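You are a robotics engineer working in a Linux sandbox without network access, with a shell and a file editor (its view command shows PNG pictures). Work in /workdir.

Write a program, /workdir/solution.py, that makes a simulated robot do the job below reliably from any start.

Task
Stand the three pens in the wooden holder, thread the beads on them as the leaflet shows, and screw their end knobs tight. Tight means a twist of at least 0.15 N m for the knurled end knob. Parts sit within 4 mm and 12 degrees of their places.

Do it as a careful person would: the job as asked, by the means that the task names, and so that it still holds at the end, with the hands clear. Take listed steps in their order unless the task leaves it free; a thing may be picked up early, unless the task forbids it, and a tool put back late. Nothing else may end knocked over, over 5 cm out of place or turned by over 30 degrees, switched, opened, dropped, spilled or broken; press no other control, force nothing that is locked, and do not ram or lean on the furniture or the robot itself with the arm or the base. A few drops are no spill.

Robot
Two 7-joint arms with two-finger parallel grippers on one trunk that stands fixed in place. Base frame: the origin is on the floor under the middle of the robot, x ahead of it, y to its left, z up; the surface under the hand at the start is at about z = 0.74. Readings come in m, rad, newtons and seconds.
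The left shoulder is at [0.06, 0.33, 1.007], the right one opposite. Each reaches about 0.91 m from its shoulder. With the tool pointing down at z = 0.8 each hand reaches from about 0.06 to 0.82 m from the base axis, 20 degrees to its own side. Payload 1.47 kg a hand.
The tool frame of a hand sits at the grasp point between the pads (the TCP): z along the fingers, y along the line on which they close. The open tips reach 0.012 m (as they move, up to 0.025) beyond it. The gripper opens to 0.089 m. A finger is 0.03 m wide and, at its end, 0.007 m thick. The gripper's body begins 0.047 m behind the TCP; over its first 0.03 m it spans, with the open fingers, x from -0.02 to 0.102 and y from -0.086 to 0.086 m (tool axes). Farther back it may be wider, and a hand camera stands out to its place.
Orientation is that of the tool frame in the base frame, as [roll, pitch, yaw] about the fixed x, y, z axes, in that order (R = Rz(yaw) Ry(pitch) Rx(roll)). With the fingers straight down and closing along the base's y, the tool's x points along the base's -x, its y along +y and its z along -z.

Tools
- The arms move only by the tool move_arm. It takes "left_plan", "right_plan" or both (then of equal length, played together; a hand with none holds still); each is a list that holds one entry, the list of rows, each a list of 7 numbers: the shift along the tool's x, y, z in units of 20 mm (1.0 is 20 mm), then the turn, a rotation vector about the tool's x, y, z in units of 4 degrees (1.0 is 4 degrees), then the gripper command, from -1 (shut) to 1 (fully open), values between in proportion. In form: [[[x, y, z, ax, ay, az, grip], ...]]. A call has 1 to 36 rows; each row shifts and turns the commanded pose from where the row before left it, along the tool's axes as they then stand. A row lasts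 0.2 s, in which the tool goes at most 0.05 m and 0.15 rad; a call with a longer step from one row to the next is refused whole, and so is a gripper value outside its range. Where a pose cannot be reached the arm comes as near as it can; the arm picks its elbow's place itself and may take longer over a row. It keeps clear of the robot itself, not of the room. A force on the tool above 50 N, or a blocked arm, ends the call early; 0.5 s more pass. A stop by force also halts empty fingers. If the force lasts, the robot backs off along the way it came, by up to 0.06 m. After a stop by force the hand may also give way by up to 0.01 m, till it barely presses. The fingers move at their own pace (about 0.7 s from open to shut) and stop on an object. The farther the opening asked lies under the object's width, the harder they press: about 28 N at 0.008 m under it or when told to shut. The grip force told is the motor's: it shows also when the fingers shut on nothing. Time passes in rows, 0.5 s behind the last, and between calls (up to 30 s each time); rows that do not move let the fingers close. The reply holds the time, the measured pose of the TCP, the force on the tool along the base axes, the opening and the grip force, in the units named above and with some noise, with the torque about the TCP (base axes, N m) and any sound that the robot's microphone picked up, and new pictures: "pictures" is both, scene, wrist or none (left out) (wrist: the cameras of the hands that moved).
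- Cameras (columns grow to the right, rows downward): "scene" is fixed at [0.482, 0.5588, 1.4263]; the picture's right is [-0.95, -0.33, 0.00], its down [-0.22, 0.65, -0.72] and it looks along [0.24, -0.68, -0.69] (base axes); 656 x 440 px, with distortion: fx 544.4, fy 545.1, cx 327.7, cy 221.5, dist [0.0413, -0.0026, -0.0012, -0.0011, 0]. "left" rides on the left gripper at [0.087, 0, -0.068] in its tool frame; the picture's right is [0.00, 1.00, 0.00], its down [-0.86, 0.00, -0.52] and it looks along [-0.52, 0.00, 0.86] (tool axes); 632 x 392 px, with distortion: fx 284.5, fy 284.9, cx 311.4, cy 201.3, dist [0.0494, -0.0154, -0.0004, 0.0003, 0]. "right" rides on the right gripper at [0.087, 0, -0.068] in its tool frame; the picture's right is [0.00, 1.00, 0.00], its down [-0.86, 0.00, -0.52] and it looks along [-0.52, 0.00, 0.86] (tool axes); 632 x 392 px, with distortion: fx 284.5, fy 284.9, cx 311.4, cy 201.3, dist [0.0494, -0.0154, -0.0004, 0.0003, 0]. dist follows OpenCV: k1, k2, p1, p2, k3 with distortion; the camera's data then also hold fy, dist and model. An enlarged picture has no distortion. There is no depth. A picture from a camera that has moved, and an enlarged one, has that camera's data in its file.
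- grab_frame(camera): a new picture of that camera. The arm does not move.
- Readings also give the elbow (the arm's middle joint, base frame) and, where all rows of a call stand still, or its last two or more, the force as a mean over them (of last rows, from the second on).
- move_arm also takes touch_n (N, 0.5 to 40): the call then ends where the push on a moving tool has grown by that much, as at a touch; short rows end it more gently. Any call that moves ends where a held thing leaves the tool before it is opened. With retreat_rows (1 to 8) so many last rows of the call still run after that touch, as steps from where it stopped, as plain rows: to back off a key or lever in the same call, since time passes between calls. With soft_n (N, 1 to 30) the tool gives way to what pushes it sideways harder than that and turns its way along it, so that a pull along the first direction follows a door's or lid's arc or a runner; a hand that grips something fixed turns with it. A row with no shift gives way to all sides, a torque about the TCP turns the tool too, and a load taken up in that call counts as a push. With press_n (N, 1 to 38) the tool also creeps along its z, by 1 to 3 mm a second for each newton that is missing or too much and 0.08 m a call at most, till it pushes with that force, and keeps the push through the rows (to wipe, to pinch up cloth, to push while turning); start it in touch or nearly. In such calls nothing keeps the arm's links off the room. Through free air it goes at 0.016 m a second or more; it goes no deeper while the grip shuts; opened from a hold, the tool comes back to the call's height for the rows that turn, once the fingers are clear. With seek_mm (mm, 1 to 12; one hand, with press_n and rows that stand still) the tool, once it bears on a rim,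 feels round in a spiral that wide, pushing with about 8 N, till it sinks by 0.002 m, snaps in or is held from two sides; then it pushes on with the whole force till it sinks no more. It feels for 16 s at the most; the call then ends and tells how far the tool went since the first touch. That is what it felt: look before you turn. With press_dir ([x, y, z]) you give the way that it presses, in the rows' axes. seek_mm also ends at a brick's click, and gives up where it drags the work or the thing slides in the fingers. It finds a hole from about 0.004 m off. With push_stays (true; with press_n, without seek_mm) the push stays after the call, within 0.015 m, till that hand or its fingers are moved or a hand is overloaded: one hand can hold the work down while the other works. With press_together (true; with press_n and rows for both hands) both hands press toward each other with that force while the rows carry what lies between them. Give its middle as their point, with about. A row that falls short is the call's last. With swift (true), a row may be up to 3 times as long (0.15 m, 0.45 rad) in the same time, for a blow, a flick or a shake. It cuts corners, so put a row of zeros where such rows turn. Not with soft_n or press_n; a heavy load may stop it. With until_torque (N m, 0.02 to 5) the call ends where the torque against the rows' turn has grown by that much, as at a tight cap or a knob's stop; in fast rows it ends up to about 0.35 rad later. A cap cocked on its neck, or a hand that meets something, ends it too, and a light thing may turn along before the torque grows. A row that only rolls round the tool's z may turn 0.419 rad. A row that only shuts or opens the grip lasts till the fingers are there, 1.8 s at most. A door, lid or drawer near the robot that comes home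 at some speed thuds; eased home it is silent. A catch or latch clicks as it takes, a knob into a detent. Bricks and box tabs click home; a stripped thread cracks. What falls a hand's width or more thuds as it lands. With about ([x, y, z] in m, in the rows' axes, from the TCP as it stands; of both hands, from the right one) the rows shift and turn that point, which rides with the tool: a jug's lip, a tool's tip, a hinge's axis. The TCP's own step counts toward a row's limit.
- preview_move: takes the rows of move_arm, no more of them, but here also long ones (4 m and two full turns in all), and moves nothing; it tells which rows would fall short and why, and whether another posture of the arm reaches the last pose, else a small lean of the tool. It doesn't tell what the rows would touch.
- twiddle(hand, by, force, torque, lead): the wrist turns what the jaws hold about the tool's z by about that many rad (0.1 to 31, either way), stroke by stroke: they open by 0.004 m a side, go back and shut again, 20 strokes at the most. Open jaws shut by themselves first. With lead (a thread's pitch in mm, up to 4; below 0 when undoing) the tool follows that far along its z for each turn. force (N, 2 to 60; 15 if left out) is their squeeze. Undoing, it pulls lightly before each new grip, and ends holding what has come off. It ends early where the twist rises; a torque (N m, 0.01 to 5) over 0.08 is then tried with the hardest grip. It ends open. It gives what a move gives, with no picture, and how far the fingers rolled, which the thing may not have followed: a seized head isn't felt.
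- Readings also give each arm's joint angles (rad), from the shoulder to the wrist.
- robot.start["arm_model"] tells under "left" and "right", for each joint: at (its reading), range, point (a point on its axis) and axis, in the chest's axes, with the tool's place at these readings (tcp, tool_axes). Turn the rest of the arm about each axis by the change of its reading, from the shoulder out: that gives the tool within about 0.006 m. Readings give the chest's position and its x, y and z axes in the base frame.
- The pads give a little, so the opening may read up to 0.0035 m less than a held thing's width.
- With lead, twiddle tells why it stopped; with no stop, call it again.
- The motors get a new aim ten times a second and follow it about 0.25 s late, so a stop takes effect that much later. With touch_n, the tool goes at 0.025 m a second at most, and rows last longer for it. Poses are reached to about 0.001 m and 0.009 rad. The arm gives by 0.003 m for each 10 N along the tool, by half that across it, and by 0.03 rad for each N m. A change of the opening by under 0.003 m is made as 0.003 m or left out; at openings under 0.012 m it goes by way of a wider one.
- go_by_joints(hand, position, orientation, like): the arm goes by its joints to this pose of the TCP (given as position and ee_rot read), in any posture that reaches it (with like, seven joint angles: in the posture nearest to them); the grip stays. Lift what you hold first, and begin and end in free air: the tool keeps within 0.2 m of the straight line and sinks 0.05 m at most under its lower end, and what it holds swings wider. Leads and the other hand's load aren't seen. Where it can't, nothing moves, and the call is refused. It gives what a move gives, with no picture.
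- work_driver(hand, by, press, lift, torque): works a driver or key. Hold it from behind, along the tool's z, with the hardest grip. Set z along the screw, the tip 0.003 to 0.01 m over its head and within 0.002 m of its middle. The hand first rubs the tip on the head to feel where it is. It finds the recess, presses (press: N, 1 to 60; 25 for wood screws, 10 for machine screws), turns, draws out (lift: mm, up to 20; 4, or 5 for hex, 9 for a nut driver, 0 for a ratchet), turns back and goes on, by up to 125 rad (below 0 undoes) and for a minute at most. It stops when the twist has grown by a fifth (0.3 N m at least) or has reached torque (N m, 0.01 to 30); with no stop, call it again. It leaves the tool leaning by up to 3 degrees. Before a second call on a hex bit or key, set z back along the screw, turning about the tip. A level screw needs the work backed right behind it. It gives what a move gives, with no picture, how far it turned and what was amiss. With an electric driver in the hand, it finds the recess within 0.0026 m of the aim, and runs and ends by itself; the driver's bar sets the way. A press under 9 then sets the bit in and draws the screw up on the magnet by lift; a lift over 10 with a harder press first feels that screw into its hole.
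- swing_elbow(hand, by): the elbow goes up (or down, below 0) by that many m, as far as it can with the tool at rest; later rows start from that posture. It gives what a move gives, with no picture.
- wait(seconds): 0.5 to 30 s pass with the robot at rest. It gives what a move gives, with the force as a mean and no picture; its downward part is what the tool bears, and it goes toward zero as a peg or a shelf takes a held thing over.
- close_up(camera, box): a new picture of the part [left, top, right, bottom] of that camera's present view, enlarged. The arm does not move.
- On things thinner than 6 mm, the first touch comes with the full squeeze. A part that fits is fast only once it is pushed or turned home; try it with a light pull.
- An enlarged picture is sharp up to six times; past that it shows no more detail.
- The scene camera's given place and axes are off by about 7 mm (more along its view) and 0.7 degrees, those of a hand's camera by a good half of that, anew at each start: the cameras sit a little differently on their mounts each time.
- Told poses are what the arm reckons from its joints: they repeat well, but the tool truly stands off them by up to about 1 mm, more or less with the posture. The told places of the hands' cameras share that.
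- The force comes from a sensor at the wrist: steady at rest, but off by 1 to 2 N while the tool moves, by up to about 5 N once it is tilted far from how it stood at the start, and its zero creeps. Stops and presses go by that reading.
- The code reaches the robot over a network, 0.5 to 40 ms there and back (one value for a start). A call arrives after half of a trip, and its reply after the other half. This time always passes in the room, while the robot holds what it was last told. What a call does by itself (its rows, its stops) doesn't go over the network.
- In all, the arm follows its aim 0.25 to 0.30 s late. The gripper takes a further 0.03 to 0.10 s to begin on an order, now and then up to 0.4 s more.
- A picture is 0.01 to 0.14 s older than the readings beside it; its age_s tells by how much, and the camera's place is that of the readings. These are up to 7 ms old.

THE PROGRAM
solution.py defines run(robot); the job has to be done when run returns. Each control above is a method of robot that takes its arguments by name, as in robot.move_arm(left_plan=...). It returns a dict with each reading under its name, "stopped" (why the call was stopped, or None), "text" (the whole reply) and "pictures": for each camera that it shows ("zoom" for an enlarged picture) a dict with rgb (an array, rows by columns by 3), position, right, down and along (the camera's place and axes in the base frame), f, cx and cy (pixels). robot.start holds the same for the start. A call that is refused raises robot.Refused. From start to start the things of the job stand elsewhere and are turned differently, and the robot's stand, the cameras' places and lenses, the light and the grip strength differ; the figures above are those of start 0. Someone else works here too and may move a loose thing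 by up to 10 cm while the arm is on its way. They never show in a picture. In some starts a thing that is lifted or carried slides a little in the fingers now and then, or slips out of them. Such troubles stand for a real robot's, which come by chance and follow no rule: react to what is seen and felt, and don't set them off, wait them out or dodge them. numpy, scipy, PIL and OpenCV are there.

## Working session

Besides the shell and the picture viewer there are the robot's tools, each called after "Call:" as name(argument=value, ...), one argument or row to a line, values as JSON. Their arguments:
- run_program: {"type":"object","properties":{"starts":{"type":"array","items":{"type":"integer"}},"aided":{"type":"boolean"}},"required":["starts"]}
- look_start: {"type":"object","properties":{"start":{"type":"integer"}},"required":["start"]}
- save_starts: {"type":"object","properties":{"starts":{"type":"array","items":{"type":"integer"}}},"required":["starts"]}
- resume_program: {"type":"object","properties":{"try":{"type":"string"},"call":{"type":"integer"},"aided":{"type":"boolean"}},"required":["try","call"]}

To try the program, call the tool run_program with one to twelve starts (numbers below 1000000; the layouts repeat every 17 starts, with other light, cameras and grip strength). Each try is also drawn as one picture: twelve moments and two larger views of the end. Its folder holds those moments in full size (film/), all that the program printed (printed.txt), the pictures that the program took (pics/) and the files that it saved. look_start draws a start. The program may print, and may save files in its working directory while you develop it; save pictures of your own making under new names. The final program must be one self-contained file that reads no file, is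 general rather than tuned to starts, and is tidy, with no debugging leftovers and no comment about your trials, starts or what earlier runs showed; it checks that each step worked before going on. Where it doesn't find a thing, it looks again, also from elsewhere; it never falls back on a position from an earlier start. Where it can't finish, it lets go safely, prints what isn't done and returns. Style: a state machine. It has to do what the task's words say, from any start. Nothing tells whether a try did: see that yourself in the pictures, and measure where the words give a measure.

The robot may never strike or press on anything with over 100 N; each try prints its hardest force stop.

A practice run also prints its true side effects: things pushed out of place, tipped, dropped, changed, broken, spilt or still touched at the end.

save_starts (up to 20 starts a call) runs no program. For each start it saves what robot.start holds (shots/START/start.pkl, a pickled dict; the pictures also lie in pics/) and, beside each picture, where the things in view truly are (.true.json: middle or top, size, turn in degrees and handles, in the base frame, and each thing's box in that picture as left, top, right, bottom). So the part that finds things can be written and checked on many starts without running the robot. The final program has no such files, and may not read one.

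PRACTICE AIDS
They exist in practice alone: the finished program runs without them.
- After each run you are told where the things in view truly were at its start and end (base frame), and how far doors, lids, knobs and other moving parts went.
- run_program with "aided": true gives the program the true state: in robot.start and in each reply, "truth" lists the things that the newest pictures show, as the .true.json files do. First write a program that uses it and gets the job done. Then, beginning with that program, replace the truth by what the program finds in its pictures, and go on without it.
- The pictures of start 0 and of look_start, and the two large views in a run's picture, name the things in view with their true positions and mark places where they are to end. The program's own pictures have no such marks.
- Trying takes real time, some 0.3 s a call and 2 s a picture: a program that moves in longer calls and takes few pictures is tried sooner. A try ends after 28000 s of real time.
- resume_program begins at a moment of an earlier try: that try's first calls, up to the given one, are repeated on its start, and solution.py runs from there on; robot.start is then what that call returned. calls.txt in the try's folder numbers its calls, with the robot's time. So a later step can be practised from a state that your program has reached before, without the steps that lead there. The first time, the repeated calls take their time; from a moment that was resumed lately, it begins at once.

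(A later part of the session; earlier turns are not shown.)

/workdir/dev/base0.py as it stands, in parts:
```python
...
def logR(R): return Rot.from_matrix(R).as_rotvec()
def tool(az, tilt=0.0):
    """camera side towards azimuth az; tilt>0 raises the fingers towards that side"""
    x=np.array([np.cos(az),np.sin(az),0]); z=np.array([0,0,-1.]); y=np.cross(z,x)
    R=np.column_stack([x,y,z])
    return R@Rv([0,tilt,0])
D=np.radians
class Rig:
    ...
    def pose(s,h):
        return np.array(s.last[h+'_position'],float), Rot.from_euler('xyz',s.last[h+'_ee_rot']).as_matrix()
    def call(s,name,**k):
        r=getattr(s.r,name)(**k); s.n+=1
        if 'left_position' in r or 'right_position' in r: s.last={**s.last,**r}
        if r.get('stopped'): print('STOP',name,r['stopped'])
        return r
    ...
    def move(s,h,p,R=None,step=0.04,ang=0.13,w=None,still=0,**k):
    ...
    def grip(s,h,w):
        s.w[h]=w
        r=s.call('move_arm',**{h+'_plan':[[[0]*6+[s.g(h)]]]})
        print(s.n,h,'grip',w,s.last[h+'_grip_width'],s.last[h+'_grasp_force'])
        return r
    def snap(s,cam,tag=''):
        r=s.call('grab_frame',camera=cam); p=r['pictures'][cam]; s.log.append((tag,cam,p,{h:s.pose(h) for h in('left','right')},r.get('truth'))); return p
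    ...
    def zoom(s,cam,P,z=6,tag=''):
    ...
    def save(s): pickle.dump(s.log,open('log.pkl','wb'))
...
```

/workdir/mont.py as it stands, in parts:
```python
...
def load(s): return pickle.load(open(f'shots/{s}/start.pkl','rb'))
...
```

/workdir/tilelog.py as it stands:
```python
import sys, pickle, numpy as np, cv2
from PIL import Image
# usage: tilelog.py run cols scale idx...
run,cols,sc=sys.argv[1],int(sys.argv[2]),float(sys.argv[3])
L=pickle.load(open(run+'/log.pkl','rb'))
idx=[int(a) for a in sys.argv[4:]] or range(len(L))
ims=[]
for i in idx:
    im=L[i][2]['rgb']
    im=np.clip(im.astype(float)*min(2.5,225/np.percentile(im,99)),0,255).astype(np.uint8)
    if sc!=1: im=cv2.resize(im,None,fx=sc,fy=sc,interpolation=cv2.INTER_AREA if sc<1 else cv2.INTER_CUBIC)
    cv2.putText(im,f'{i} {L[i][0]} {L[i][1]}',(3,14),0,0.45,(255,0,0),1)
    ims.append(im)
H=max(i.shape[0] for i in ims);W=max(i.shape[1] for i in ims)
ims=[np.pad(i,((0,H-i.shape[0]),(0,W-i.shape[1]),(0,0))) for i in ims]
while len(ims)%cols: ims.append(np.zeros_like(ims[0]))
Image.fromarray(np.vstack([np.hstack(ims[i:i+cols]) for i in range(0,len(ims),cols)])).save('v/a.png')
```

Call:
run_program(
  starts=[4],
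  aided=true,
)

```text
start 4: the program ran to its end; ended at 61 s after 46 calls; force stops 0; side effects: none; picture: runs/006_start4/film.png
truly, at the start (base frame, m): wooden pen holder middle [0.662, 0.021, 0.761], turned 88.0 degrees; pink bead pen middle [0.65, 0.226, 0.758], turned -2.0 degrees; white round bead middle [0.637, -0.208, 0.752], turned -89.0 degrees; red flower bead middle [0.575, -0.118, 0.752], turned -89.0 degrees; yellow round bead middle [0.697, -0.253, 0.752], turned -89.0 degrees; teal bead pen middle [0.648, 0.17, 0.758], turned -2.0 degrees; orange round bead middle [0.577, -0.255, 0.752], turned -89.0 degrees; white flower bead middle [0.696, -0.162, 0.752], turned -89.0 degrees; blue round bead middle [0.635, -0.116, 0.752], turned -89.0 degrees; purple bead pen middle [0.652, 0.282, 0.758], turned -2.0 degrees; green round bead middle [0.576, -0.163, 0.752], turned -89.0 degrees; yellow flower bead middle [0.637, -0.255, 0.752], turned -89.0 degrees; pink round bead middle [0.695, -0.115, 0.752], turned -89.0 degrees; knurled end knob middle [0.55, 0.286, 0.752], turned 88.0 degrees; knurled end knob middle [0.548, 0.23, 0.752], turned 88.0 degrees; knurled end knob middle [0.546, 0.174, 0.752], turned 88.0 degrees
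truly, at the end (base frame, m): wooden pen holder middle [0.459, -0.001, 0.761], turned 30.0 degrees; pink bead pen middle [0.507, 0.027, 0.816], turned -90.0 degrees; white round bead middle [0.637, -0.208, 0.752], turned -89.0 degrees; red flower bead middle [0.575, -0.118, 0.752], turned -89.0 degrees; yellow round bead middle [0.697, -0.253, 0.752], turned -89.0 degrees; teal bead pen middle [0.648, 0.17, 0.758], turned -3.0 degrees; orange round bead middle [0.577, -0.255, 0.752], turned -89.0 degrees; white flower bead middle [0.696, -0.162, 0.752], turned -89.0 degrees; blue round bead middle [0.635, -0.116, 0.752], turned -89.0 degrees; purple bead pen middle [0.652, 0.282, 0.758], turned -3.0 degrees; green round bead middle [0.576, -0.163, 0.752], turned -89.0 degrees; yellow flower bead middle [0.637, -0.255, 0.752], turned -89.0 degrees; pink round bead middle [0.695, -0.115, 0.752], turned -89.0 degrees; knurled end knob middle [0.55, 0.286, 0.752], turned 88.0 degrees; knurled end knob middle [0.548, 0.23, 0.752], turned 88.0 degrees; knurled end knob middle [0.546, 0.174, 0.752], turned 88.0 degrees
, -1.0, -2.2]
22 left -> [0.5076 0.0823 0.8626] err mm [-0.3314  0.3279 -0.8047] deg [-0.0041 -0.1854 -0.1803] q [-0.115, 0.501, 0.169, 2.168, 1.478, 1.326, -2.646] F [0.0, -0.9, -2.6]
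26 left -> [0.5076 0.0423 0.8476] err mm [-0.3314 -0.2721 -0.2047] deg [ 0.0018 -0.0003  0.0203] q [-0.058, 0.553, 0.213, 2.14, 1.552, 1.257, -2.674] F [0.2, -0.8, -2.4]
27 left -> [0.5076 0.0423 0.8476] err mm [ 0.5686 -0.0721 -0.3047] deg [-0.1146 -0.     -0.    ] q [-0.058, 0.555, 0.213, 2.136, 1.552, 1.257, -2.672] F [0.2, -0.7, -2.3]
29 zoom side 858.6
30 left -> [0.5076 0.0423 0.8376] err mm [ 0.2686 -0.0721  0.1953] deg [0. 0. 0.] q [-0.058, 0.581, 0.211, 2.129, 1.552, 1.255, -2.69] F [0.0, -0.7, -2.1]
31 left -> [0.5076 0.0423 0.8306] err mm [-1.2314 -0.1721  0.7953] deg [0. 0. 0.] q [-0.056, 0.597, 0.211, 2.126, 1.553, 1.253, -2.704] F [0.5, -0.9, -2.3]
32 left -> [0.5076 0.0423 0.8266] err mm [ 0.4686  0.8279 -0.0047] deg [0.1146 0.     0.    ] q [-0.056, 0.613, 0.208, 2.117, 1.552, 1.253, -2.71] F [0.5, -1.1, -2.3]
33 left -> [0.5076 0.0423 0.8226] err mm [0.9686 0.8279 0.1953] deg [ 0.2383 -0.1155  0.1009] q [-0.056, 0.623, 0.208, 2.114, 1.555, 1.25, -2.719] F [1.7, 0.7, -1.0]
34 left -> [0.5076 0.0423 0.8186] err mm [-0.5314 -1.2721 -1.0047] deg [-0.3512  0.0007 -0.082 ] q [-0.052, 0.637, 0.209, 2.108, 1.557, 1.246, -2.728] F [0.7, -0.4, -2.7]
35 left -> [0.5076 0.0423 0.8146] err mm [-0.7314 -0.3721  0.8953] deg [-0.0018  0.1722 -0.0175] q [-0.054, 0.644, 0.208, 2.107, 1.555, 1.25, -2.731] F [0.3, -1.8, -1.8]
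36 left -> [0.5076 0.0423 0.8106] err mm [-0.0314  0.6279 -0.3047] deg [ 0.1146 -0.0573 -0.001 ] q [-0.054, 0.658, 0.206, 2.1, 1.553, 1.248, -2.738] F [0.3, -0.9, -2.4]
37 left -> [0.5076 0.0423 0.8066] err mm [-0.1314  0.6279  0.2953] deg [-0.1146 -0.     -0.    ] q [-0.054, 0.668, 0.206, 2.094, 1.553, 1.248, -2.744] F [0.4, -0.7, -2.2]
38 left -> [0.5076 0.0423 0.8026] err mm [-0.0314 -0.4721 -0.5047] deg [0. 0. 0.] q [-0.052, 0.682, 0.206, 2.087, 1.555, 1.244, -2.752] F [0.3, -0.9, -2.4]
[([0.508, 0.026, 0.816], -90.0, 0)]
41 left grip 0.035 0.0352 0.1
42 left -> [0.5076 0.1118 0.8222] err mm [-0.4 -0.2 -0.2] deg [-0.0018 -0.1142 -0.0223] q [-0.155, 0.611, 0.136, 2.129, 1.428, 1.353, -2.719] F [0.6, -1.3, -2.1]
[([0.507, 0.027, 0.816], -90.0, 1)]
[([0.459, -0.001, 0.761], 30.0, 0)]
45 zoom standing 577.2
46 left -> [0.45 0.2  0.95] err mm [1.3 0.7 0.2] deg [ 0.2062  0.114  -0.3323] q [0.061, -0.18, 0.244, 2.279, 0.052, 1.033, -1.29] F [0.1, -0.4, -0.4]
```

```bash
cd /workdir && python3 tilelog.py runs/006_start4 3 1
```

```text
(no output)
```

View /workdir/v/a.png

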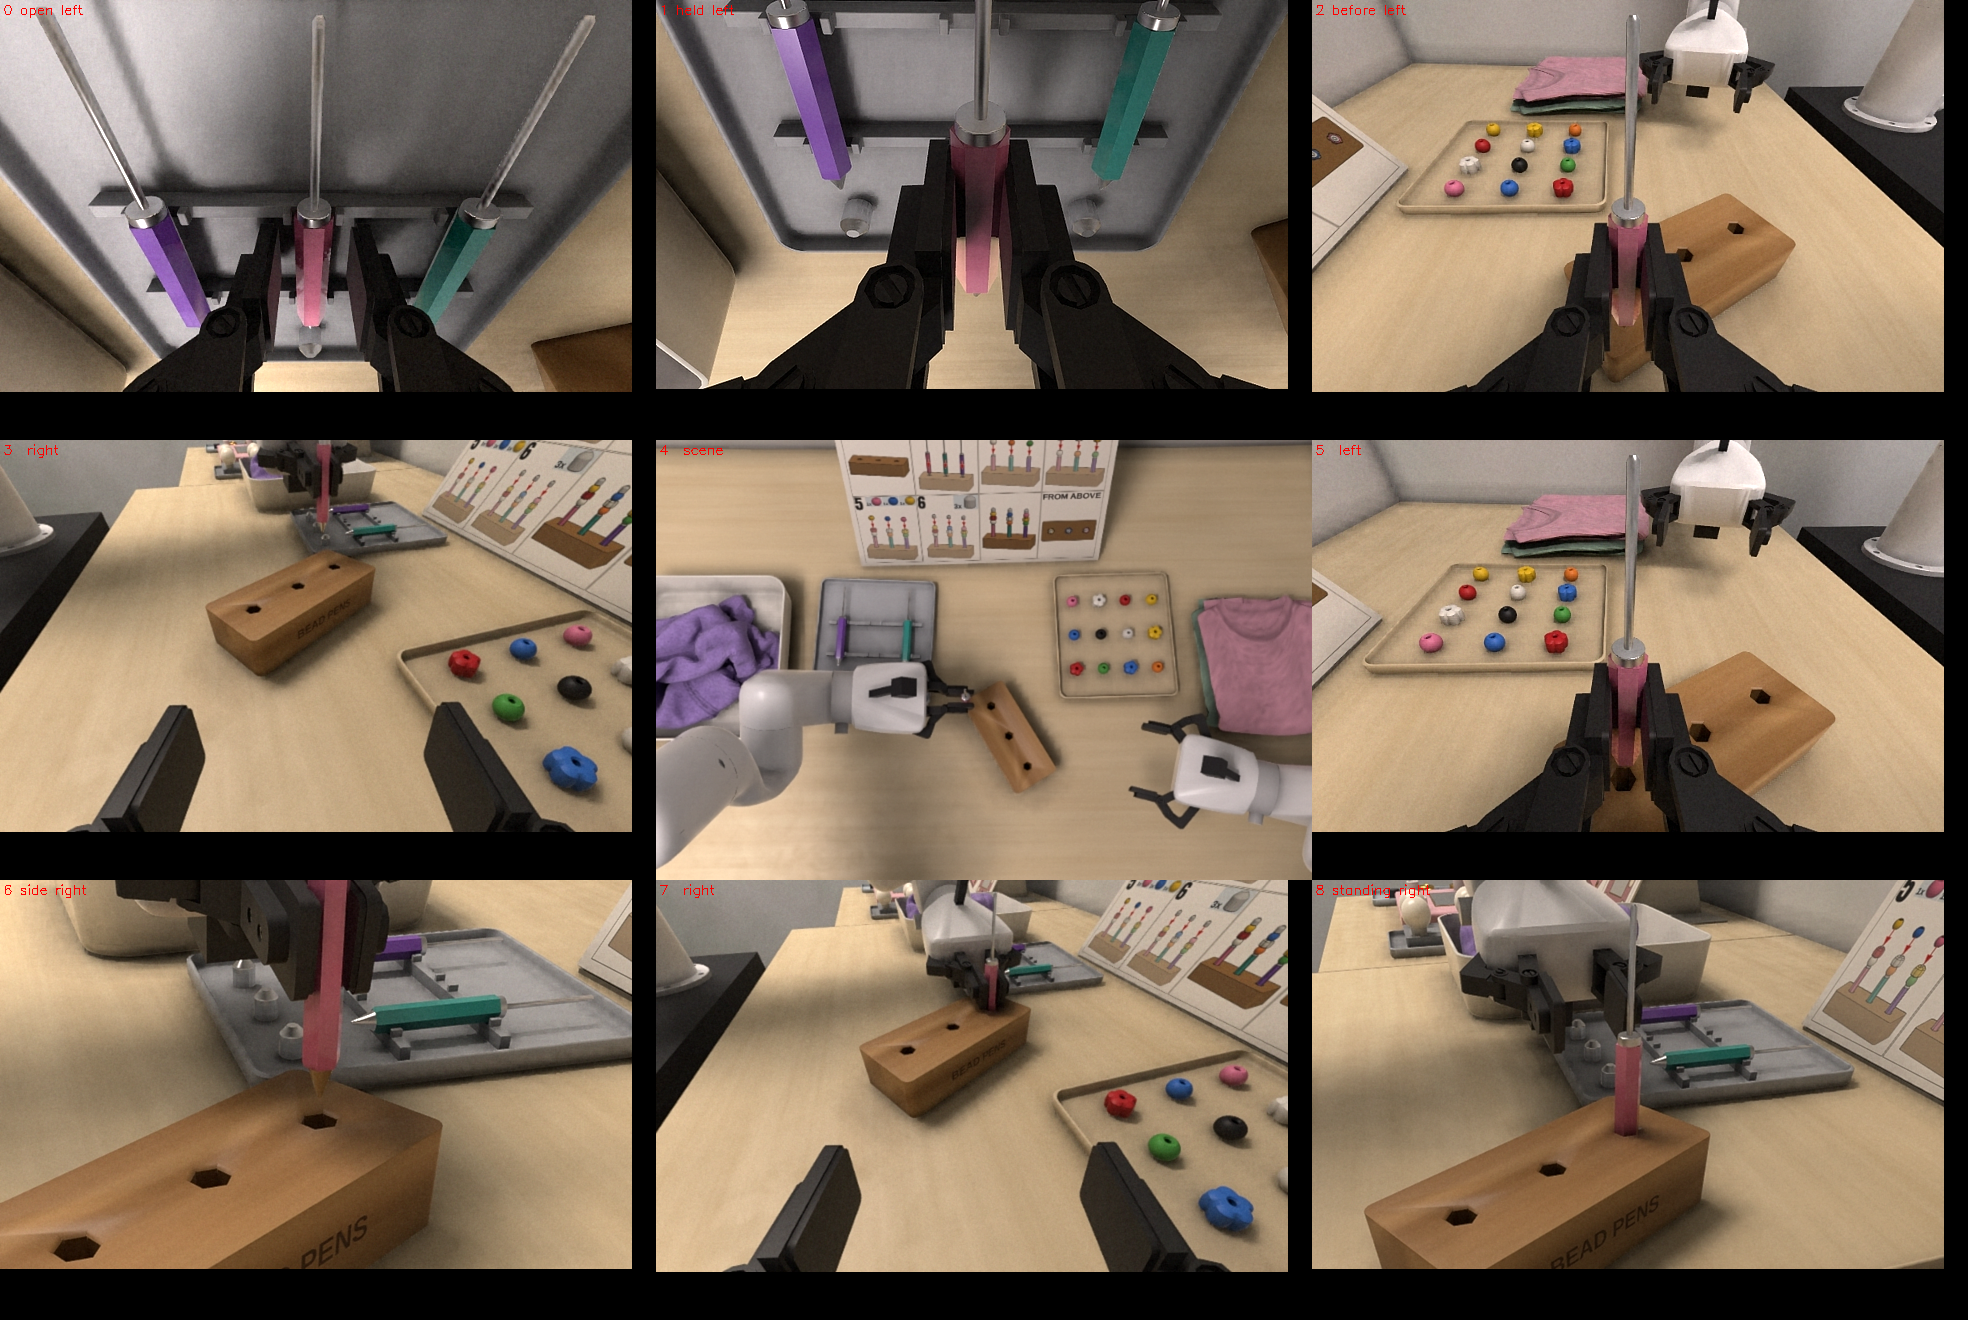

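```bash
cd /workdir && cat > dev/e5.py <<'EOF'
def run(robot):
    g=Rig(robot); print(list(robot.start.keys()))
    robot.start['pictures']=pickle.load(open('/workdir/shots/4/start.pkl','rb'))['pictures']
    g.move('right',[0.42,-0.2,0.95],tool(D(90)))
    g.move('right',[0.48,-0.08,0.95],tool(D(150)))
    p0,R0=g.pose('right'); cmd=np.zeros(3)
    def step(d,still=0,**k):
        nonlocal cmd
        cmd=cmd+d
        r=g.call('move_arm',right_plan=[[[*(R0.T@np.array(d)/20),0,0,0,1.0]]+[[0,0,0,0,0,0,1.0]]*still],**k)
        p,R=g.pose('right'); print(cmd,'meas',(p-p0)*1000,'e',(p-p0)*1000-cmd,np.degrees(logR(R0.T@R)).round(2),r['clock'])
    for i in range(4): step([0,0,0])
    for i in range(8): step([0.25,0,0])
    for i in range(8): step([-0.25,0,0])
    for i in range(3): step([0,0,0],3)
    for i in range(4): step([10,0,0],2); step([-10,0,0],2)
    for i in range(6): step([0,0,-3],2)
    r=g.call('wait',seconds=2); print((g.pose('right')[0]-p0)*1000-cmd)
EOF
cat dev/base0.py dev/kin.py dev/e5.py > solution.py
```

```text
(no output)
```

Call:
resume_program(
  try="006_start4",
  call=46,
)

```text
start 4: the program ran to its end; ended at 105 s after 40 calls; force stops 0; side effects: none; picture: runs/007_start4/film.png
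truly, at the start (base frame, m): wooden pen holder middle [0.662, 0.021, 0.761], turned 88.0 degrees; pink bead pen middle [0.65, 0.226, 0.758], turned -2.0 degrees; white round bead middle [0.637, -0.208, 0.752], turned -89.0 degrees; red flower bead middle [0.575, -0.118, 0.752], turned -89.0 degrees; yellow round bead middle [0.697, -0.253, 0.752], turned -89.0 degrees; teal bead pen middle [0.648, 0.17, 0.758], turned -2.0 degrees; orange round bead middle [0.577, -0.255, 0.752], turned -89.0 degrees; white flower bead middle [0.696, -0.162, 0.752], turned -89.0 degrees; blue round bead middle [0.635, -0.116, 0.752], turned -89.0 degrees; purple bead pen middle [0.652, 0.282, 0.758], turned -2.0 degrees; green round bead middle [0.576, -0.163, 0.752], turned -89.0 degrees; yellow flower bead middle [0.637, -0.255, 0.752], turned -89.0 degrees; pink round bead middle [0.695, -0.115, 0.752], turned -89.0 degrees; knurled end knob middle [0.55, 0.286, 0.752], turned 88.0 degrees; knurled end knob middle [0.548, 0.23, 0.752], turned 88.0 degrees; knurled end knob middle [0.546, 0.174, 0.752], turned 88.0 degrees
truly, at the end (base frame, m): wooden pen holder middle [0.459, -0.001, 0.761], turned 30.0 degrees; pink bead pen middle [0.507, 0.027, 0.816], turned -90.0 degrees; white round bead middle [0.637, -0.208, 0.752], turned -89.0 degrees; red flower bead middle [0.575, -0.118, 0.752], turned -89.0 degrees; yellow round bead middle [0.697, -0.253, 0.752], turned -89.0 degrees; teal bead pen middle [0.648, 0.17, 0.758], turned -3.0 degrees; orange round bead middle [0.577, -0.255, 0.752], turned -89.0 degrees; white flower bead middle [0.696, -0.162, 0.752], turned -89.0 degrees; blue round bead middle [0.635, -0.116, 0.752], turned -89.0 degrees; purple bead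 pen middle [0.652, 0.282, 0.758], turned -3.0 degrees; green round bead middle [0.576, -0.163, 0.752], turned -89.0 degrees; yellow flower bead middle [0.637, -0.255, 0.752], turned -89.0 degrees; pink round bead middle [0.695, -0.115, 0.752], turned -89.0 degrees; knurled end knob middle [0.55, 0.286, 0.752], turned 88.0 degrees; knurled end knob middle [0.548, 0.23, 0.752], turned 88.0 degrees; knurled end knob middle [0.546, 0.174, 0.752], turned 88.0 degrees
8 -0.2  0. ] e [ 0.05 -0.2   0.  ] [-0.11  0.    0.23] 72.3
[1. 0. 0.] meas [ 0.7 -0.1  0. ] e [-0.3 -0.1  0. ] [-0.11  0.    0.23] 73.1
[1.25 0.   0.  ] meas [ 0.7 -0.1  0. ] e [-0.55 -0.1   0.  ] [-0.11  0.    0.23] 73.8
[1.5 0.  0. ] meas [ 0.7 -0.1  0. ] e [-0.8 -0.1  0. ] [-0.11  0.    0.23] 74.6
[1.75 0.   0.  ] meas [ 0.7 -0.1  0. ] e [-1.05 -0.1   0.  ] [-0.11  0.    0.23] 75.3
[2. 0. 0.] meas [ 1.9 -0.5 -0.2] e [-0.1 -0.5 -0.2] [-0.11  0.    0.23] 76.1
[1.75 0.   0.  ] meas [ 1.8 -0.4 -0.2] e [ 0.05 -0.4  -0.2 ] [-0.11  0.    0.23] 76.8
[1.5 0.  0. ] meas [ 0.5 -0.5  0.1] e [-1.  -0.5  0.1] [-0.11  0.    0.23] 77.6
[1.25 0.   0.  ] meas [ 0.5 -0.5  0.1] e [-0.75 -0.5   0.1 ] [-0.11  0.    0.23] 78.3
[1. 0. 0.] meas [ 0.5 -0.5  0.1] e [-0.5 -0.5  0.1] [-0.11  0.    0.23] 79.0
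[0.75 0.   0.  ] meas [ 0.5 -0.5  0.1] e [-0.25 -0.5   0.1 ] [-0.11  0.    0.23] 79.8
[0.5 0.  0. ] meas [ 0.5 -0.5  0.1] e [ 0.  -0.5  0.1] [-0.11  0.    0.23] 80.6
[0.25 0.   0.  ] meas [-0.2 -0.2  0.1] e [-0.45 -0.2   0.1 ] [-0.11  0.    0.23] 81.3
[0. 0. 0.] meas [-0.1 -0.3  0. ] e [-0.1 -0.3  0. ] [-0.11  0.    0.23] 82.0
[0. 0. 0.] meas [-0.1 -0.3  0. ] e [-0.1 -0.3  0. ] [-0.11  0.    0.23] 83.4
[0. 0. 0.] meas [-0.1 -0.3  0. ] e [-0.1 -0.3  0. ] [-0.11  0.    0.23] 84.7
[0. 0. 0.] meas [-0.2 -0.3  0. ] e [-0.2 -0.3  0. ] [-0.11  0.    0.23] 86.1
[10.  0.  0.] meas [ 9.1 -1.   0.2] e [-0.9 -1.   0.2] [-0.11  0.    0.23] 87.2
[0. 0. 0.] meas [-0.3 -0.1  0. ] e [-0.3 -0.1  0. ] [-0.11  0.    0.23] 88.4
[10.  0.  0.] meas [ 9.9 -0.8  0.2] e [-0.1 -0.8  0.2] [-0.11  0.    0.23] 89.5
[0. 0. 0.] meas [-0.3 -0.3 -0.3] e [-0.3 -0.3 -0.3] [-0.11  0.    0.23] 90.7
[10.  0.  0.] meas [ 9.6 -0.8 -0.1] e [-0.4 -0.8 -0.1] [-0.11  0.    0.23] 91.8
[0. 0. 0.] meas [-0.7 -0.3  0. ] e [-0.7 -0.3  0. ] [-0.11  0.    0.23] 93.0
[10.  0.  0.] meas [ 9.6 -0.8  0.2] e [-0.4 -0.8  0.2] [-0.11  0.    0.23] 94.1
[0. 0. 0.] meas [ 0.3 -0.4 -0.1] e [ 0.3 -0.4 -0.1] [-0.11  0.    0.23] 95.2
[ 0.  0. -3.] meas [ 0.  -0.3 -3. ] e [ 0.  -0.3 -0. ] [-0.11  0.    0.23] 96.4
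[ 0.  0. -6.] meas [-0.3 -0.5 -6. ] e [-0.3 -0.5 -0. ] [-0.11  0.    0.23] 97.5
[ 0.  0. -9.] meas [-0.1 -0.6 -9. ] e [-0.1 -0.6 -0. ] [-0.11  0.    0.23] 98.7
[  0.   0. -12.] meas [  0.   -0.3 -12.1] e [ 0.  -0.3 -0.1] [-0.11  0.    0.23] 99.8
[  0.   0. -15.] meas [  0.1  -0.4 -14.9] e [ 0.1 -0.4  0.1] [-0.11  0.    0.23] 101.0
[  0.   0. -18.] meas [ -0.6  -0.5 -17.6] e [-0.6 -0.5  0.4] [-0.11  0.    0.23] 102.1
[-0.7 -0.4  0.4]
```

```bash
cd /workdir && cat > dev/e5.py <<'EOF'
def run(robot):
    g=Rig(robot)
    robot.start['pictures']=pickle.load(open('/workdir/shots/4/start.pkl','rb'))['pictures']
    g.move('right',[0.42,-0.2,0.95],tool(D(90)))
    g.move('right',[0.44,-0.08,0.85],tool(D(120)))
    p0,R0=g.pose('right'); cmd=np.zeros(3); C=[]
    Hh=np.array([0.459-0.0476,-0.001-0.0275,0.782])
    def step(d,still=0,**k):
        nonlocal cmd
        cmd=cmd+d
        r=g.call('move_arm',right_plan=[[[*(R0.T@np.array(d)/20),0,0,0,1.0]]+[[0,0,0,0,0,0,1.0]]*still],**k)
        g.zoom('right',Hh,5,'h'); C.append((cmd.copy(),r['right_joint angles']))
    step([0,0,0])
    for i in range(8): step([0.3,0,0])
    for i in range(8): step([-0.3,0,0])
    for i in range(3): step([10,0,0],2); step([-10,0,0],2)
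    for i in range(4): step([0,0,-3],2)
    g.save(); pickle.dump(C,open('cmd.pkl','wb'))
EOF
cat dev/base0.py dev/kin.py dev/e5.py > solution.py
```

```text
(no output)
```

Call:
resume_program(
  try="006_start4",
  call=46,
)

```text
start 4: the program ran to its end; ended at 93 s after 56 calls; force stops 0; side effects: none; picture: runs/008_start4/film.png
truly, at the start (base frame, m): wooden pen holder middle [0.662, 0.021, 0.761], turned 88.0 degrees; pink bead pen middle [0.65, 0.226, 0.758], turned -2.0 degrees; white round bead middle [0.637, -0.208, 0.752], turned -89.0 degrees; red flower bead middle [0.575, -0.118, 0.752], turned -89.0 degrees; yellow round bead middle [0.697, -0.253, 0.752], turned -89.0 degrees; teal bead pen middle [0.648, 0.17, 0.758], turned -2.0 degrees; orange round bead middle [0.577, -0.255, 0.752], turned -89.0 degrees; white flower bead middle [0.696, -0.162, 0.752], turned -89.0 degrees; blue round bead middle [0.635, -0.116, 0.752], turned -89.0 degrees; purple bead pen middle [0.652, 0.282, 0.758], turned -2.0 degrees; green round bead middle [0.576, -0.163, 0.752], turned -89.0 degrees; yellow flower bead middle [0.637, -0.255, 0.752], turned -89.0 degrees; pink round bead middle [0.695, -0.115, 0.752], turned -89.0 degrees; knurled end knob middle [0.55, 0.286, 0.752], turned 88.0 degrees; knurled end knob middle [0.548, 0.23, 0.752], turned 88.0 degrees; knurled end knob middle [0.546, 0.174, 0.752], turned 88.0 degrees
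truly, at the end (base frame, m): wooden pen holder middle [0.459, -0.001, 0.761], turned 30.0 degrees; pink bead pen middle [0.507, 0.027, 0.816], turned -90.0 degrees; white round bead middle [0.637, -0.208, 0.752], turned -89.0 degrees; red flower bead middle [0.575, -0.118, 0.752], turned -89.0 degrees; yellow round bead middle [0.697, -0.253, 0.752], turned -89.0 degrees; teal bead pen middle [0.648, 0.17, 0.758], turned -3.0 degrees; orange round bead middle [0.577, -0.255, 0.752], turned -89.0 degrees; white flower bead middle [0.696, -0.162, 0.752], turned -89.0 degrees; blue round bead middle [0.635, -0.116, 0.752], turned -89.0 degrees; purple bead pen middle [0.652, 0.282, 0.758], turned -3.0 degrees; green round bead middle [0.576, -0.163, 0.752], turned -89.0 degrees; yellow flower bead middle [0.637, -0.255, 0.752], turned -89.0 degrees; pink round bead middle [0.695, -0.115, 0.752], turned -89.0 degrees; knurled end knob middle [0.548, 0.23, 0.752], turned 88.0 degrees; knurled end knob middle [0.546, 0.174, 0.752], turned 88.0 degrees; blue flower bead middle [0.577, -0.21, 0.752], turned -89.0 degrees
1 right -> [ 0.42 -0.2   0.95] err mm [ 0.4 -0.5  0.2] deg [-0.3205 -0.1144 -0.0693] q [0.143, -0.279, 0.192, 2.375, 0.058, 1.037, -1.276] F [0.1, 0.1, -0.1]
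2 right -> [ 0.44 -0.08  0.85] err mm [-0.9  0.   0.2] deg [ 0.2641  0.5152 -0.2077] q [0.272, 0.124, 0.311, 2.262, -0.042, 0.766, -1.487] F [0.1, 0.1, 0.1]
4 zoom h 1434.1
6 zoom h 1434.1
8 zoom h 1434.1
10 zoom h 1434.1
12 zoom h 1434.1
14 zoom h 1426.5
16 zoom h 1423.1
18 zoom h 1434.1
20 zoom h 1434.1
22 zoom h 1434.1
24 zoom h 1434.1
26 zoom h 1426.5
28 zoom h 1426.5
30 zoom h 1426.5
32 zoom h 1423.1
34 zoom h 1423.1
36 zoom h 1423.1
38 zoom h 1431.0
40 zoom h 1422.2
42 zoom h 1435.1
44 zoom h 1425.0
46 zoom h 1423.1
48 zoom h 1422.2
50 zoom h 1425.0
52 zoom h 1433.2
54 zoom h 1433.2
56 zoom h 1421.3
```

```bash
cd /workdir && cat > dev/a1.py <<'EOF'
import pickle, numpy as np, cv2
np.set_printoptions(precision=2, suppress=True, linewidth=160)
L=pickle.load(open('runs/008_start4/log.pkl','rb')); C=pickle.load(open('runs/008_start4/cmd.pkl','rb'))
ref=None
for (tag,cam,p,poses,_),(cmd,q) in zip(L,C):
    g=p['rgb'][...,0].astype(np.float32); g=cv2.GaussianBlur(g,(0,0),1.2)
    m=(g<0.55*np.median(g)).astype(np.uint8)
    n,lab,st,ce=cv2.connectedComponentsWithStats(m)
    i=1+np.argmin([np.hypot(*(ce[k]-[316,196])) if st[k,4]>2000 else 1e9 for k in range(1,n)])
    u,v=ce[i]; d=p['along']+p['right']*(u-p['cx'])/p['f']+p['down']*(v-p['cy'])/p['f']
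    X=p['position']+d*(0.782-p['position'][2])/d[2]
    if ref is None: ref=X; c0=p['position']; t0=poses['right'][0]
    print('cmd',cmd,'cam',(p['position']-c0)*1e3,'tcp',(poses['right'][0]-t0)*1e3,'hole',(X-ref)[:2]*1e3, st[i,4], np.round(np.array(q)*1000).astype(int))
EOF
python3 dev/a1.py
```

```text
cmd [0. 0. 0.] cam [0. 0. 0.] tcp [0. 0. 0.] hole [0. 0.] 16522 [  272   124   311  2262   -42   766 -1487]
cmd [0.3 0.  0. ] cam [0. 0. 0.] tcp [0. 0. 0.] hole [-0.02  0.02] 16534 [  272   124   311  2262   -42   766 -1487]
cmd [0.6 0.  0. ] cam [0. 0. 0.] tcp [0. 0. 0.] hole [0.01 0.  ] 16485 [  272   124   311  2262   -42   766 -1487]
cmd [0.9 0.  0. ] cam [0. 0. 0.] tcp [0. 0. 0.] hole [-0.01  0.02] 16492 [  272   124   311  2262   -42   766 -1487]
cmd [1.2 0.  0. ] cam [1.1 0.  0. ] tcp [ 1.1 -0.3  0. ] hole [0.07 0.06] 16626 [  272   127   311  2258   -44   766 -1487]
cmd [1.5 0.  0. ] cam [1.1 0.1 0.1] tcp [ 1.1 -0.2  0. ] hole [0.14 0.11] 16461 [  272   127   311  2258   -44   766 -1487]
cmd [1.8 0.  0. ] cam [ 1.9 -0.2 -0.1] tcp [ 2.  -0.1 -0.1] hole [-0.2  -0.16] 16476 [  271   129   309  2255   -45   768 -1487]
cmd [2.1 0.  0. ] cam [ 1.9 -0.1 -0.1] tcp [ 2.   0.  -0.1] hole [-0.15 -0.11] 16714 [  271   129   311  2255   -45   768 -1487]
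cmd [2.4 0.  0. ] cam [ 1.9 -0.1  0. ] tcp [ 2.   0.  -0.1] hole [-0.13 -0.14] 16713 [  271   129   311  2255   -45   768 -1487]
cmd [2.1 0.  0. ] cam [ 1.9 -0.1  0. ] tcp [ 2.   0.  -0.1] hole [-0.15 -0.12] 16734 [  271   129   311  2255   -45   768 -1487]
cmd [1.8 0.  0. ] cam [ 1.9 -0.1  0. ] tcp [ 2.   0.  -0.1] hole [-0.14 -0.13] 16730 [  271   129   311  2255   -45   768 -1487]
cmd [1.5 0.  0. ] cam [1.  0.2 0.1] tcp [ 1.1 -0.1 -0.1] hole [0.04 0.17] 16429 [  272   127   311  2258   -44   766 -1487]
cmd [1.2 0.  0. ] cam [1.1 0.1 0.1] tcp [ 1.1 -0.1 -0.1] hole [0.11 0.15] 16450 [  272   127   311  2258   -44   766 -1487]
cmd [0.9 0.  0. ] cam [1.1 0.1 0. ] tcp [ 1.1 -0.1 -0.1] hole [0.11 0.16] 16407 [  272   127   311  2258   -44   766 -1487]
cmd [0.6 0.  0. ] cam [-0.1  0.1  0.2] tcp [-0.2 -0.2 -0.1] hole [0.02 0.07] 16262 [  272   124   311  2262   -42   766 -1487]
cmd [0.3 0.  0. ] cam [0.  0.  0.1] tcp [-0.1 -0.3 -0.1] hole [0.02 0.04] 16278 [  272   124   311  2262   -42   766 -1487]
cmd [-0.  0.  0.] cam [0.  0.1 0.1] tcp [-0.1 -0.2 -0.1] hole [0.04 0.13] 16271 [  272   124   311  2262   -42   766 -1487]
cmd [10.  0.  0.] cam [9.5 1.  0.1] tcp [9.5 0.9 0. ] hole [ 0.07 -0.16] 17204 [  269   150   305  2229   -52   775 -1489]
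cmd [0. 0. 0.] cam [-0.7  0.4 -0.4] tcp [-0.9  0.1 -0.4] hole [0.12 0.12] 16105 [  272   124   312  2264   -42   764 -1485]
cmd [10.  0.  0.] cam [ 9.   0.9 -0.1] tcp [ 9.2  0.7 -0.4] hole [-0.05 -0.16] 17392 [  269   150   307  2231   -52   773 -1489]
cmd [0. 0. 0.] cam [-1.1  0.4  0. ] tcp [-1.2  0.1 -0.2] hole [0.01 0.02] 16176 [  272   122   314  2265   -42   764 -1485]
cmd [10.  0.  0.] cam [ 9.1  1.  -0.2] tcp [ 9.1  0.9 -0.4] hole [ 0.1  -0.04] 17083 [  267   148   307  2232   -52   773 -1489]
cmd [0. 0. 0.] cam [-0.5  0.7 -0.2] tcp [-0.6  0.5 -0.4] hole [0.04 0.01] 16129 [  271   124   314  2262   -44   764 -1484]
cmd [ 0.  0. -3.] cam [-0.3  0.8 -3.2] tcp [-0.5  0.6 -3.5] hole [0.18 0.09] 16832 [  272   131   312  2265   -47   757 -1482]
cmd [ 0.  0. -6.] cam [-1.2  0.8 -6.4] tcp [-1.3  0.6 -6.8] hole [ 0.14 -0.02] 17596 [  272   136   312  2269   -49   747 -1478]
cmd [ 0.  0. -9.] cam [-1.1  0.9 -8.8] tcp [-1.   0.8 -9. ] hole [ 0.1  -0.01] 18107 [  272   141   312  2271   -52   740 -1477]
cmd [  0.   0. -12.] cam [ -0.8   1.  -11.8] tcp [ -1.1   0.7 -11.8] hole [0.41 0.1 ] 18565 [  274   148   312  2274   -56   733 -1475]
```

```bash
cd /workdir && cat > dev/e6.py <<'EOF'
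def lookpose(T,az,tilt,d,up=0.25,side=0):
    R=tool(D(az),D(tilt)); A=R@np.array([[0,1,0],[-0.8559,0,-0.517],[-0.517,0,0.8559]]).T
    return np.array(T)-A@np.array([side,-up,1])*d-R@[0.087,0,-0.068],R
def run(robot):
    g=Rig(robot)
    robot.start['pictures']=pickle.load(open('/workdir/shots/4/start.pkl','rb'))['pictures']
    T=[0.459,-0.001,0.782]
    g.move('right',[0.42,-0.25,0.95],tool(D(90)))
    for h,s,azs in (('left',1,(-90,-30,20,-60,-130,-90)),('right',-1,(90,30,-20,60,130,90))):
        for az,tilt,d in zip(azs,(0,0,0,25,0,40),(0.25,0.25,0.25,0.27,0.25,0.27)):
            p,R=lookpose(T,az,tilt,d); p[2]=max(p[2],0.93)
            g.move(h,p,R,still=2); g.zoom(h,T,2.5,'cal')
        g.move(h,[0.42,0.25*s,0.95],tool(D(-90*s)))
        g.grip(h,0.089)
        p,R=g.pose(h)
        for y in (-1,1): g.zoom(h,p+R@[0,0.047*y,0.0],4,'finger')
    # bead
    B=np.array([0.637,-0.208,0.752]); R=tool(D(90))
    g.move('right',B+[0,-0.03,0.06],R,w=0.04); g.zoom('right',B,6,'bead')
    g.move('right',B+[0,0,0.06]); g.move('right',B+[0,0,0.019],step=0.015,still=2); g.zoom('right',B,5,'beadopen')
    g.grip('right',0); g.zoom('right',B,5,'beadshut')
    g.move('right',B+[0,0,0.17],step=0.03); g.zoom('right',B+[0,0,0.151],5,'beadheld')
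    Q=np.array([0.507,0.027,0.886]); R=tool(D(60))
    for y in (-0.025,0.025):
        g.move('right',Q-R@[0.03,y,0.04],R,still=2); g.snap('right','rod'); g.zoom('right',Q-[0,0,0.01],6,'rod')
    g.move('right',Q-R@[0,0,0.032],R,still=2); g.zoom('right',Q+[0,0,0.008],5,'over')
    g.save()
EOF
cat dev/base0.py dev/kin.py dev/e6.py > solution.py
```

```text
(no output)
```

Call:
resume_program(
  try="006_start4",
  call=46,
)

```text
start 4: the program ran to its end; ended at 117 s after 50 calls; force stops 0; side effects: beading white round is still touched; picture: runs/009_start4/film.png
truly, at the start (base frame, m): wooden pen holder middle [0.662, 0.021, 0.761], turned 88.0 degrees; pink bead pen middle [0.65, 0.226, 0.758], turned -2.0 degrees; white round bead middle [0.637, -0.208, 0.752], turned -89.0 degrees; red flower bead middle [0.575, -0.118, 0.752], turned -89.0 degrees; yellow round bead middle [0.697, -0.253, 0.752], turned -89.0 degrees; teal bead pen middle [0.648, 0.17, 0.758], turned -2.0 degrees; orange round bead middle [0.577, -0.255, 0.752], turned -89.0 degrees; white flower bead middle [0.696, -0.162, 0.752], turned -89.0 degrees; blue round bead middle [0.635, -0.116, 0.752], turned -89.0 degrees; purple bead pen middle [0.652, 0.282, 0.758], turned -2.0 degrees; green round bead middle [0.576, -0.163, 0.752], turned -89.0 degrees; yellow flower bead middle [0.637, -0.255, 0.752], turned -89.0 degrees; pink round bead middle [0.695, -0.115, 0.752], turned -89.0 degrees; knurled end knob middle [0.55, 0.286, 0.752], turned 88.0 degrees; knurled end knob middle [0.548, 0.23, 0.752], turned 88.0 degrees; knurled end knob middle [0.546, 0.174, 0.752], turned 88.0 degrees
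truly, at the end (base frame, m): wooden pen holder middle [0.459, -0.001, 0.761], turned 30.0 degrees; pink bead pen middle [0.507, 0.027, 0.816], turned -90.0 degrees; white round bead middle [0.507, 0.026, 0.898], turned -119.0 degrees; red flower bead middle [0.575, -0.118, 0.752], turned -89.0 degrees; yellow round bead middle [0.697, -0.253, 0.752], turned -89.0 degrees; teal bead pen middle [0.648, 0.17, 0.758], turned -3.0 degrees; orange round bead middle [0.577, -0.255, 0.752], turned -89.0 degrees; white flower bead middle [0.696, -0.162, 0.752], turned -89.0 degrees; blue round bead middle [0.635, -0.116, 0.752], turned -89.0 degrees; purple bead pen middle [0.652, 0.282, 0.758], turned -3.0 degrees; green round bead middle [0.576, -0.163, 0.752], turned -89.0 degrees; yellow flower bead middle [0.637, -0.255, 0.752], turned -89.0 degrees; pink round bead middle [0.695, -0.115, 0.752], turned -89.0 degrees; knurled end knob middle [0.55, 0.286, 0.752], turned 88.0 degrees; knurled end knob middle [0.548, 0.23, 0.752], turned 88.0 degrees; knurled end knob middle [0.546, 0.174, 0.752], turned 88.0 degrees
ight -> [ 0.4493 -0.0066  0.9603] err mm [ 0.5374 -0.2781 -0.8875] deg [ 0.0911 -0.1147 -0.1375] q [0.374, 0.136, 0.335, 1.908, -0.049, 1.107, 0.202] F [-0.2, -0.3, 0.1]
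21 zoom cal 715.5
22 right -> [0.4484 0.0028 0.9603] err mm [ 0.0657 -0.0456 -0.4875] deg [ 0.0912 -0.1146 -0.061 ] q [0.436, 0.15, 0.288, 1.888, -0.044, 1.11, 1.087] F [-0.2, -0.3, -0.1]
23 zoom cal 715.5
24 right -> [ 0.4148 -0.0775  0.9592] err mm [-0.614   0.4324  0.2502] deg [-0.1684 -0.1911  0.166 ] q [0.572, -0.339, -0.009, 2.545, 0.356, 0.574, -0.745] F [-0.1, -0.2, 0.5]
25 zoom cal 715.5
26 right -> [ 0.4662 -0.0096  0.9603] err mm [ 0.0727 -0.7868  0.7125] deg [-0.0911 -0.1147  0.1104] q [0.656, 0.161, 0.01, 1.862, -0.005, 1.117, -1.597] F [-0.1, -0.2, -0.1]
27 zoom cal 720.1
28 right -> [ 0.459  -0.1322  0.9303] err mm [ 0.      0.0364 -0.2378] deg [-0.1861 -0.0068 -0.2284] q [0.403, -0.098, -0.211, 2.384, 0.883, 0.918, -1.963] F [-0.2, 0.3, 0.7]
29 zoom cal 715.5
30 right -> [ 0.42 -0.25  0.95] err mm [-0.6 -0.4  0.6] deg [0.2057 0.1148 0.1027] q [0.255, -0.319, -0.037, 2.414, -0.01, 1.051, -1.342] F [-0.2, -0.3, 0.6]
31 right grip 0.089 0.0888 0.0
32 zoom finger 1142.6
33 zoom finger 1142.6
34 right -> [ 0.637 -0.238  0.812] err mm [ 0.2  0.  -0.1] deg [ 0.2058 -0.1147 -0.0688] q [0.199, 0.564, -0.045, 1.728, 0.03, 0.853, -1.433] F [-0.3, -0.1, -0.1]
35 zoom bead 1685.9
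36 right -> [ 0.637 -0.208  0.812] err mm [ 0.  -1.   0.7] deg [-0.1146  0.     -0.    ] q [0.237, 0.576, -0.035, 1.703, 0.023, 0.864, -1.379] F [-0.1, 0.0, -0.1]
37 right -> [ 0.637 -0.208  0.771] err mm [0.1 1.4 0.8] deg [0. 0. 0.] q [0.262, 0.649, -0.059, 1.716, 0.047, 0.778, -1.391] F [-0.2, 0.2, 0.1]
38 zoom beadopen 1416.3
39 right grip 0 0.0192 28.0
40 zoom beadshut 1416.3
41 right -> [ 0.637 -0.208  0.922] err mm [-1.5  0.  -0.9] deg [-0.1826 -0.     -0.0573] q [0.251, 0.433, -0.052, 1.599, 0.023, 1.108, -1.377] F [0.1, 0.0, -0.6]
42 zoom beadheld 1420.4
43 right -> [ 0.5137 -0.0115  0.926 ] err mm [ 0.9494 -0.0192  0.3   ] deg [-0.0339 -0.1146  0.0113] q [0.592, 0.318, 0.021, 1.752, -0.007, 1.073, -0.433] F [-0.1, -0.1, -0.1]
45 zoom rod 1709.0
46 right -> [0.4703 0.0135 0.926 ] err mm [-0.4494 -0.2192  0.4   ] deg [0.2058 0.4011 0.0106] q [0.644, 0.248, 0.056, 1.85, -0.01, 1.038, -0.346] F [0.0, 0.1, 0.1]
48 zoom rod 1711.1
49 right -> [0.507 0.027 0.918] err mm [ 0.3  0.3 -0.4] deg [-0.0913  0.0001 -0.1033] q [0.634, 0.384, 0.049, 1.682, -0.023, 1.075, -0.361] F [0.0, -0.2, -0.2]
50 zoom over 1419.5
```

```bash
cd /workdir && python3 tilelog.py runs/009_start4 3 1 0 6 7 16 17 19 20 21 23 24
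```

```text
(no output)
```

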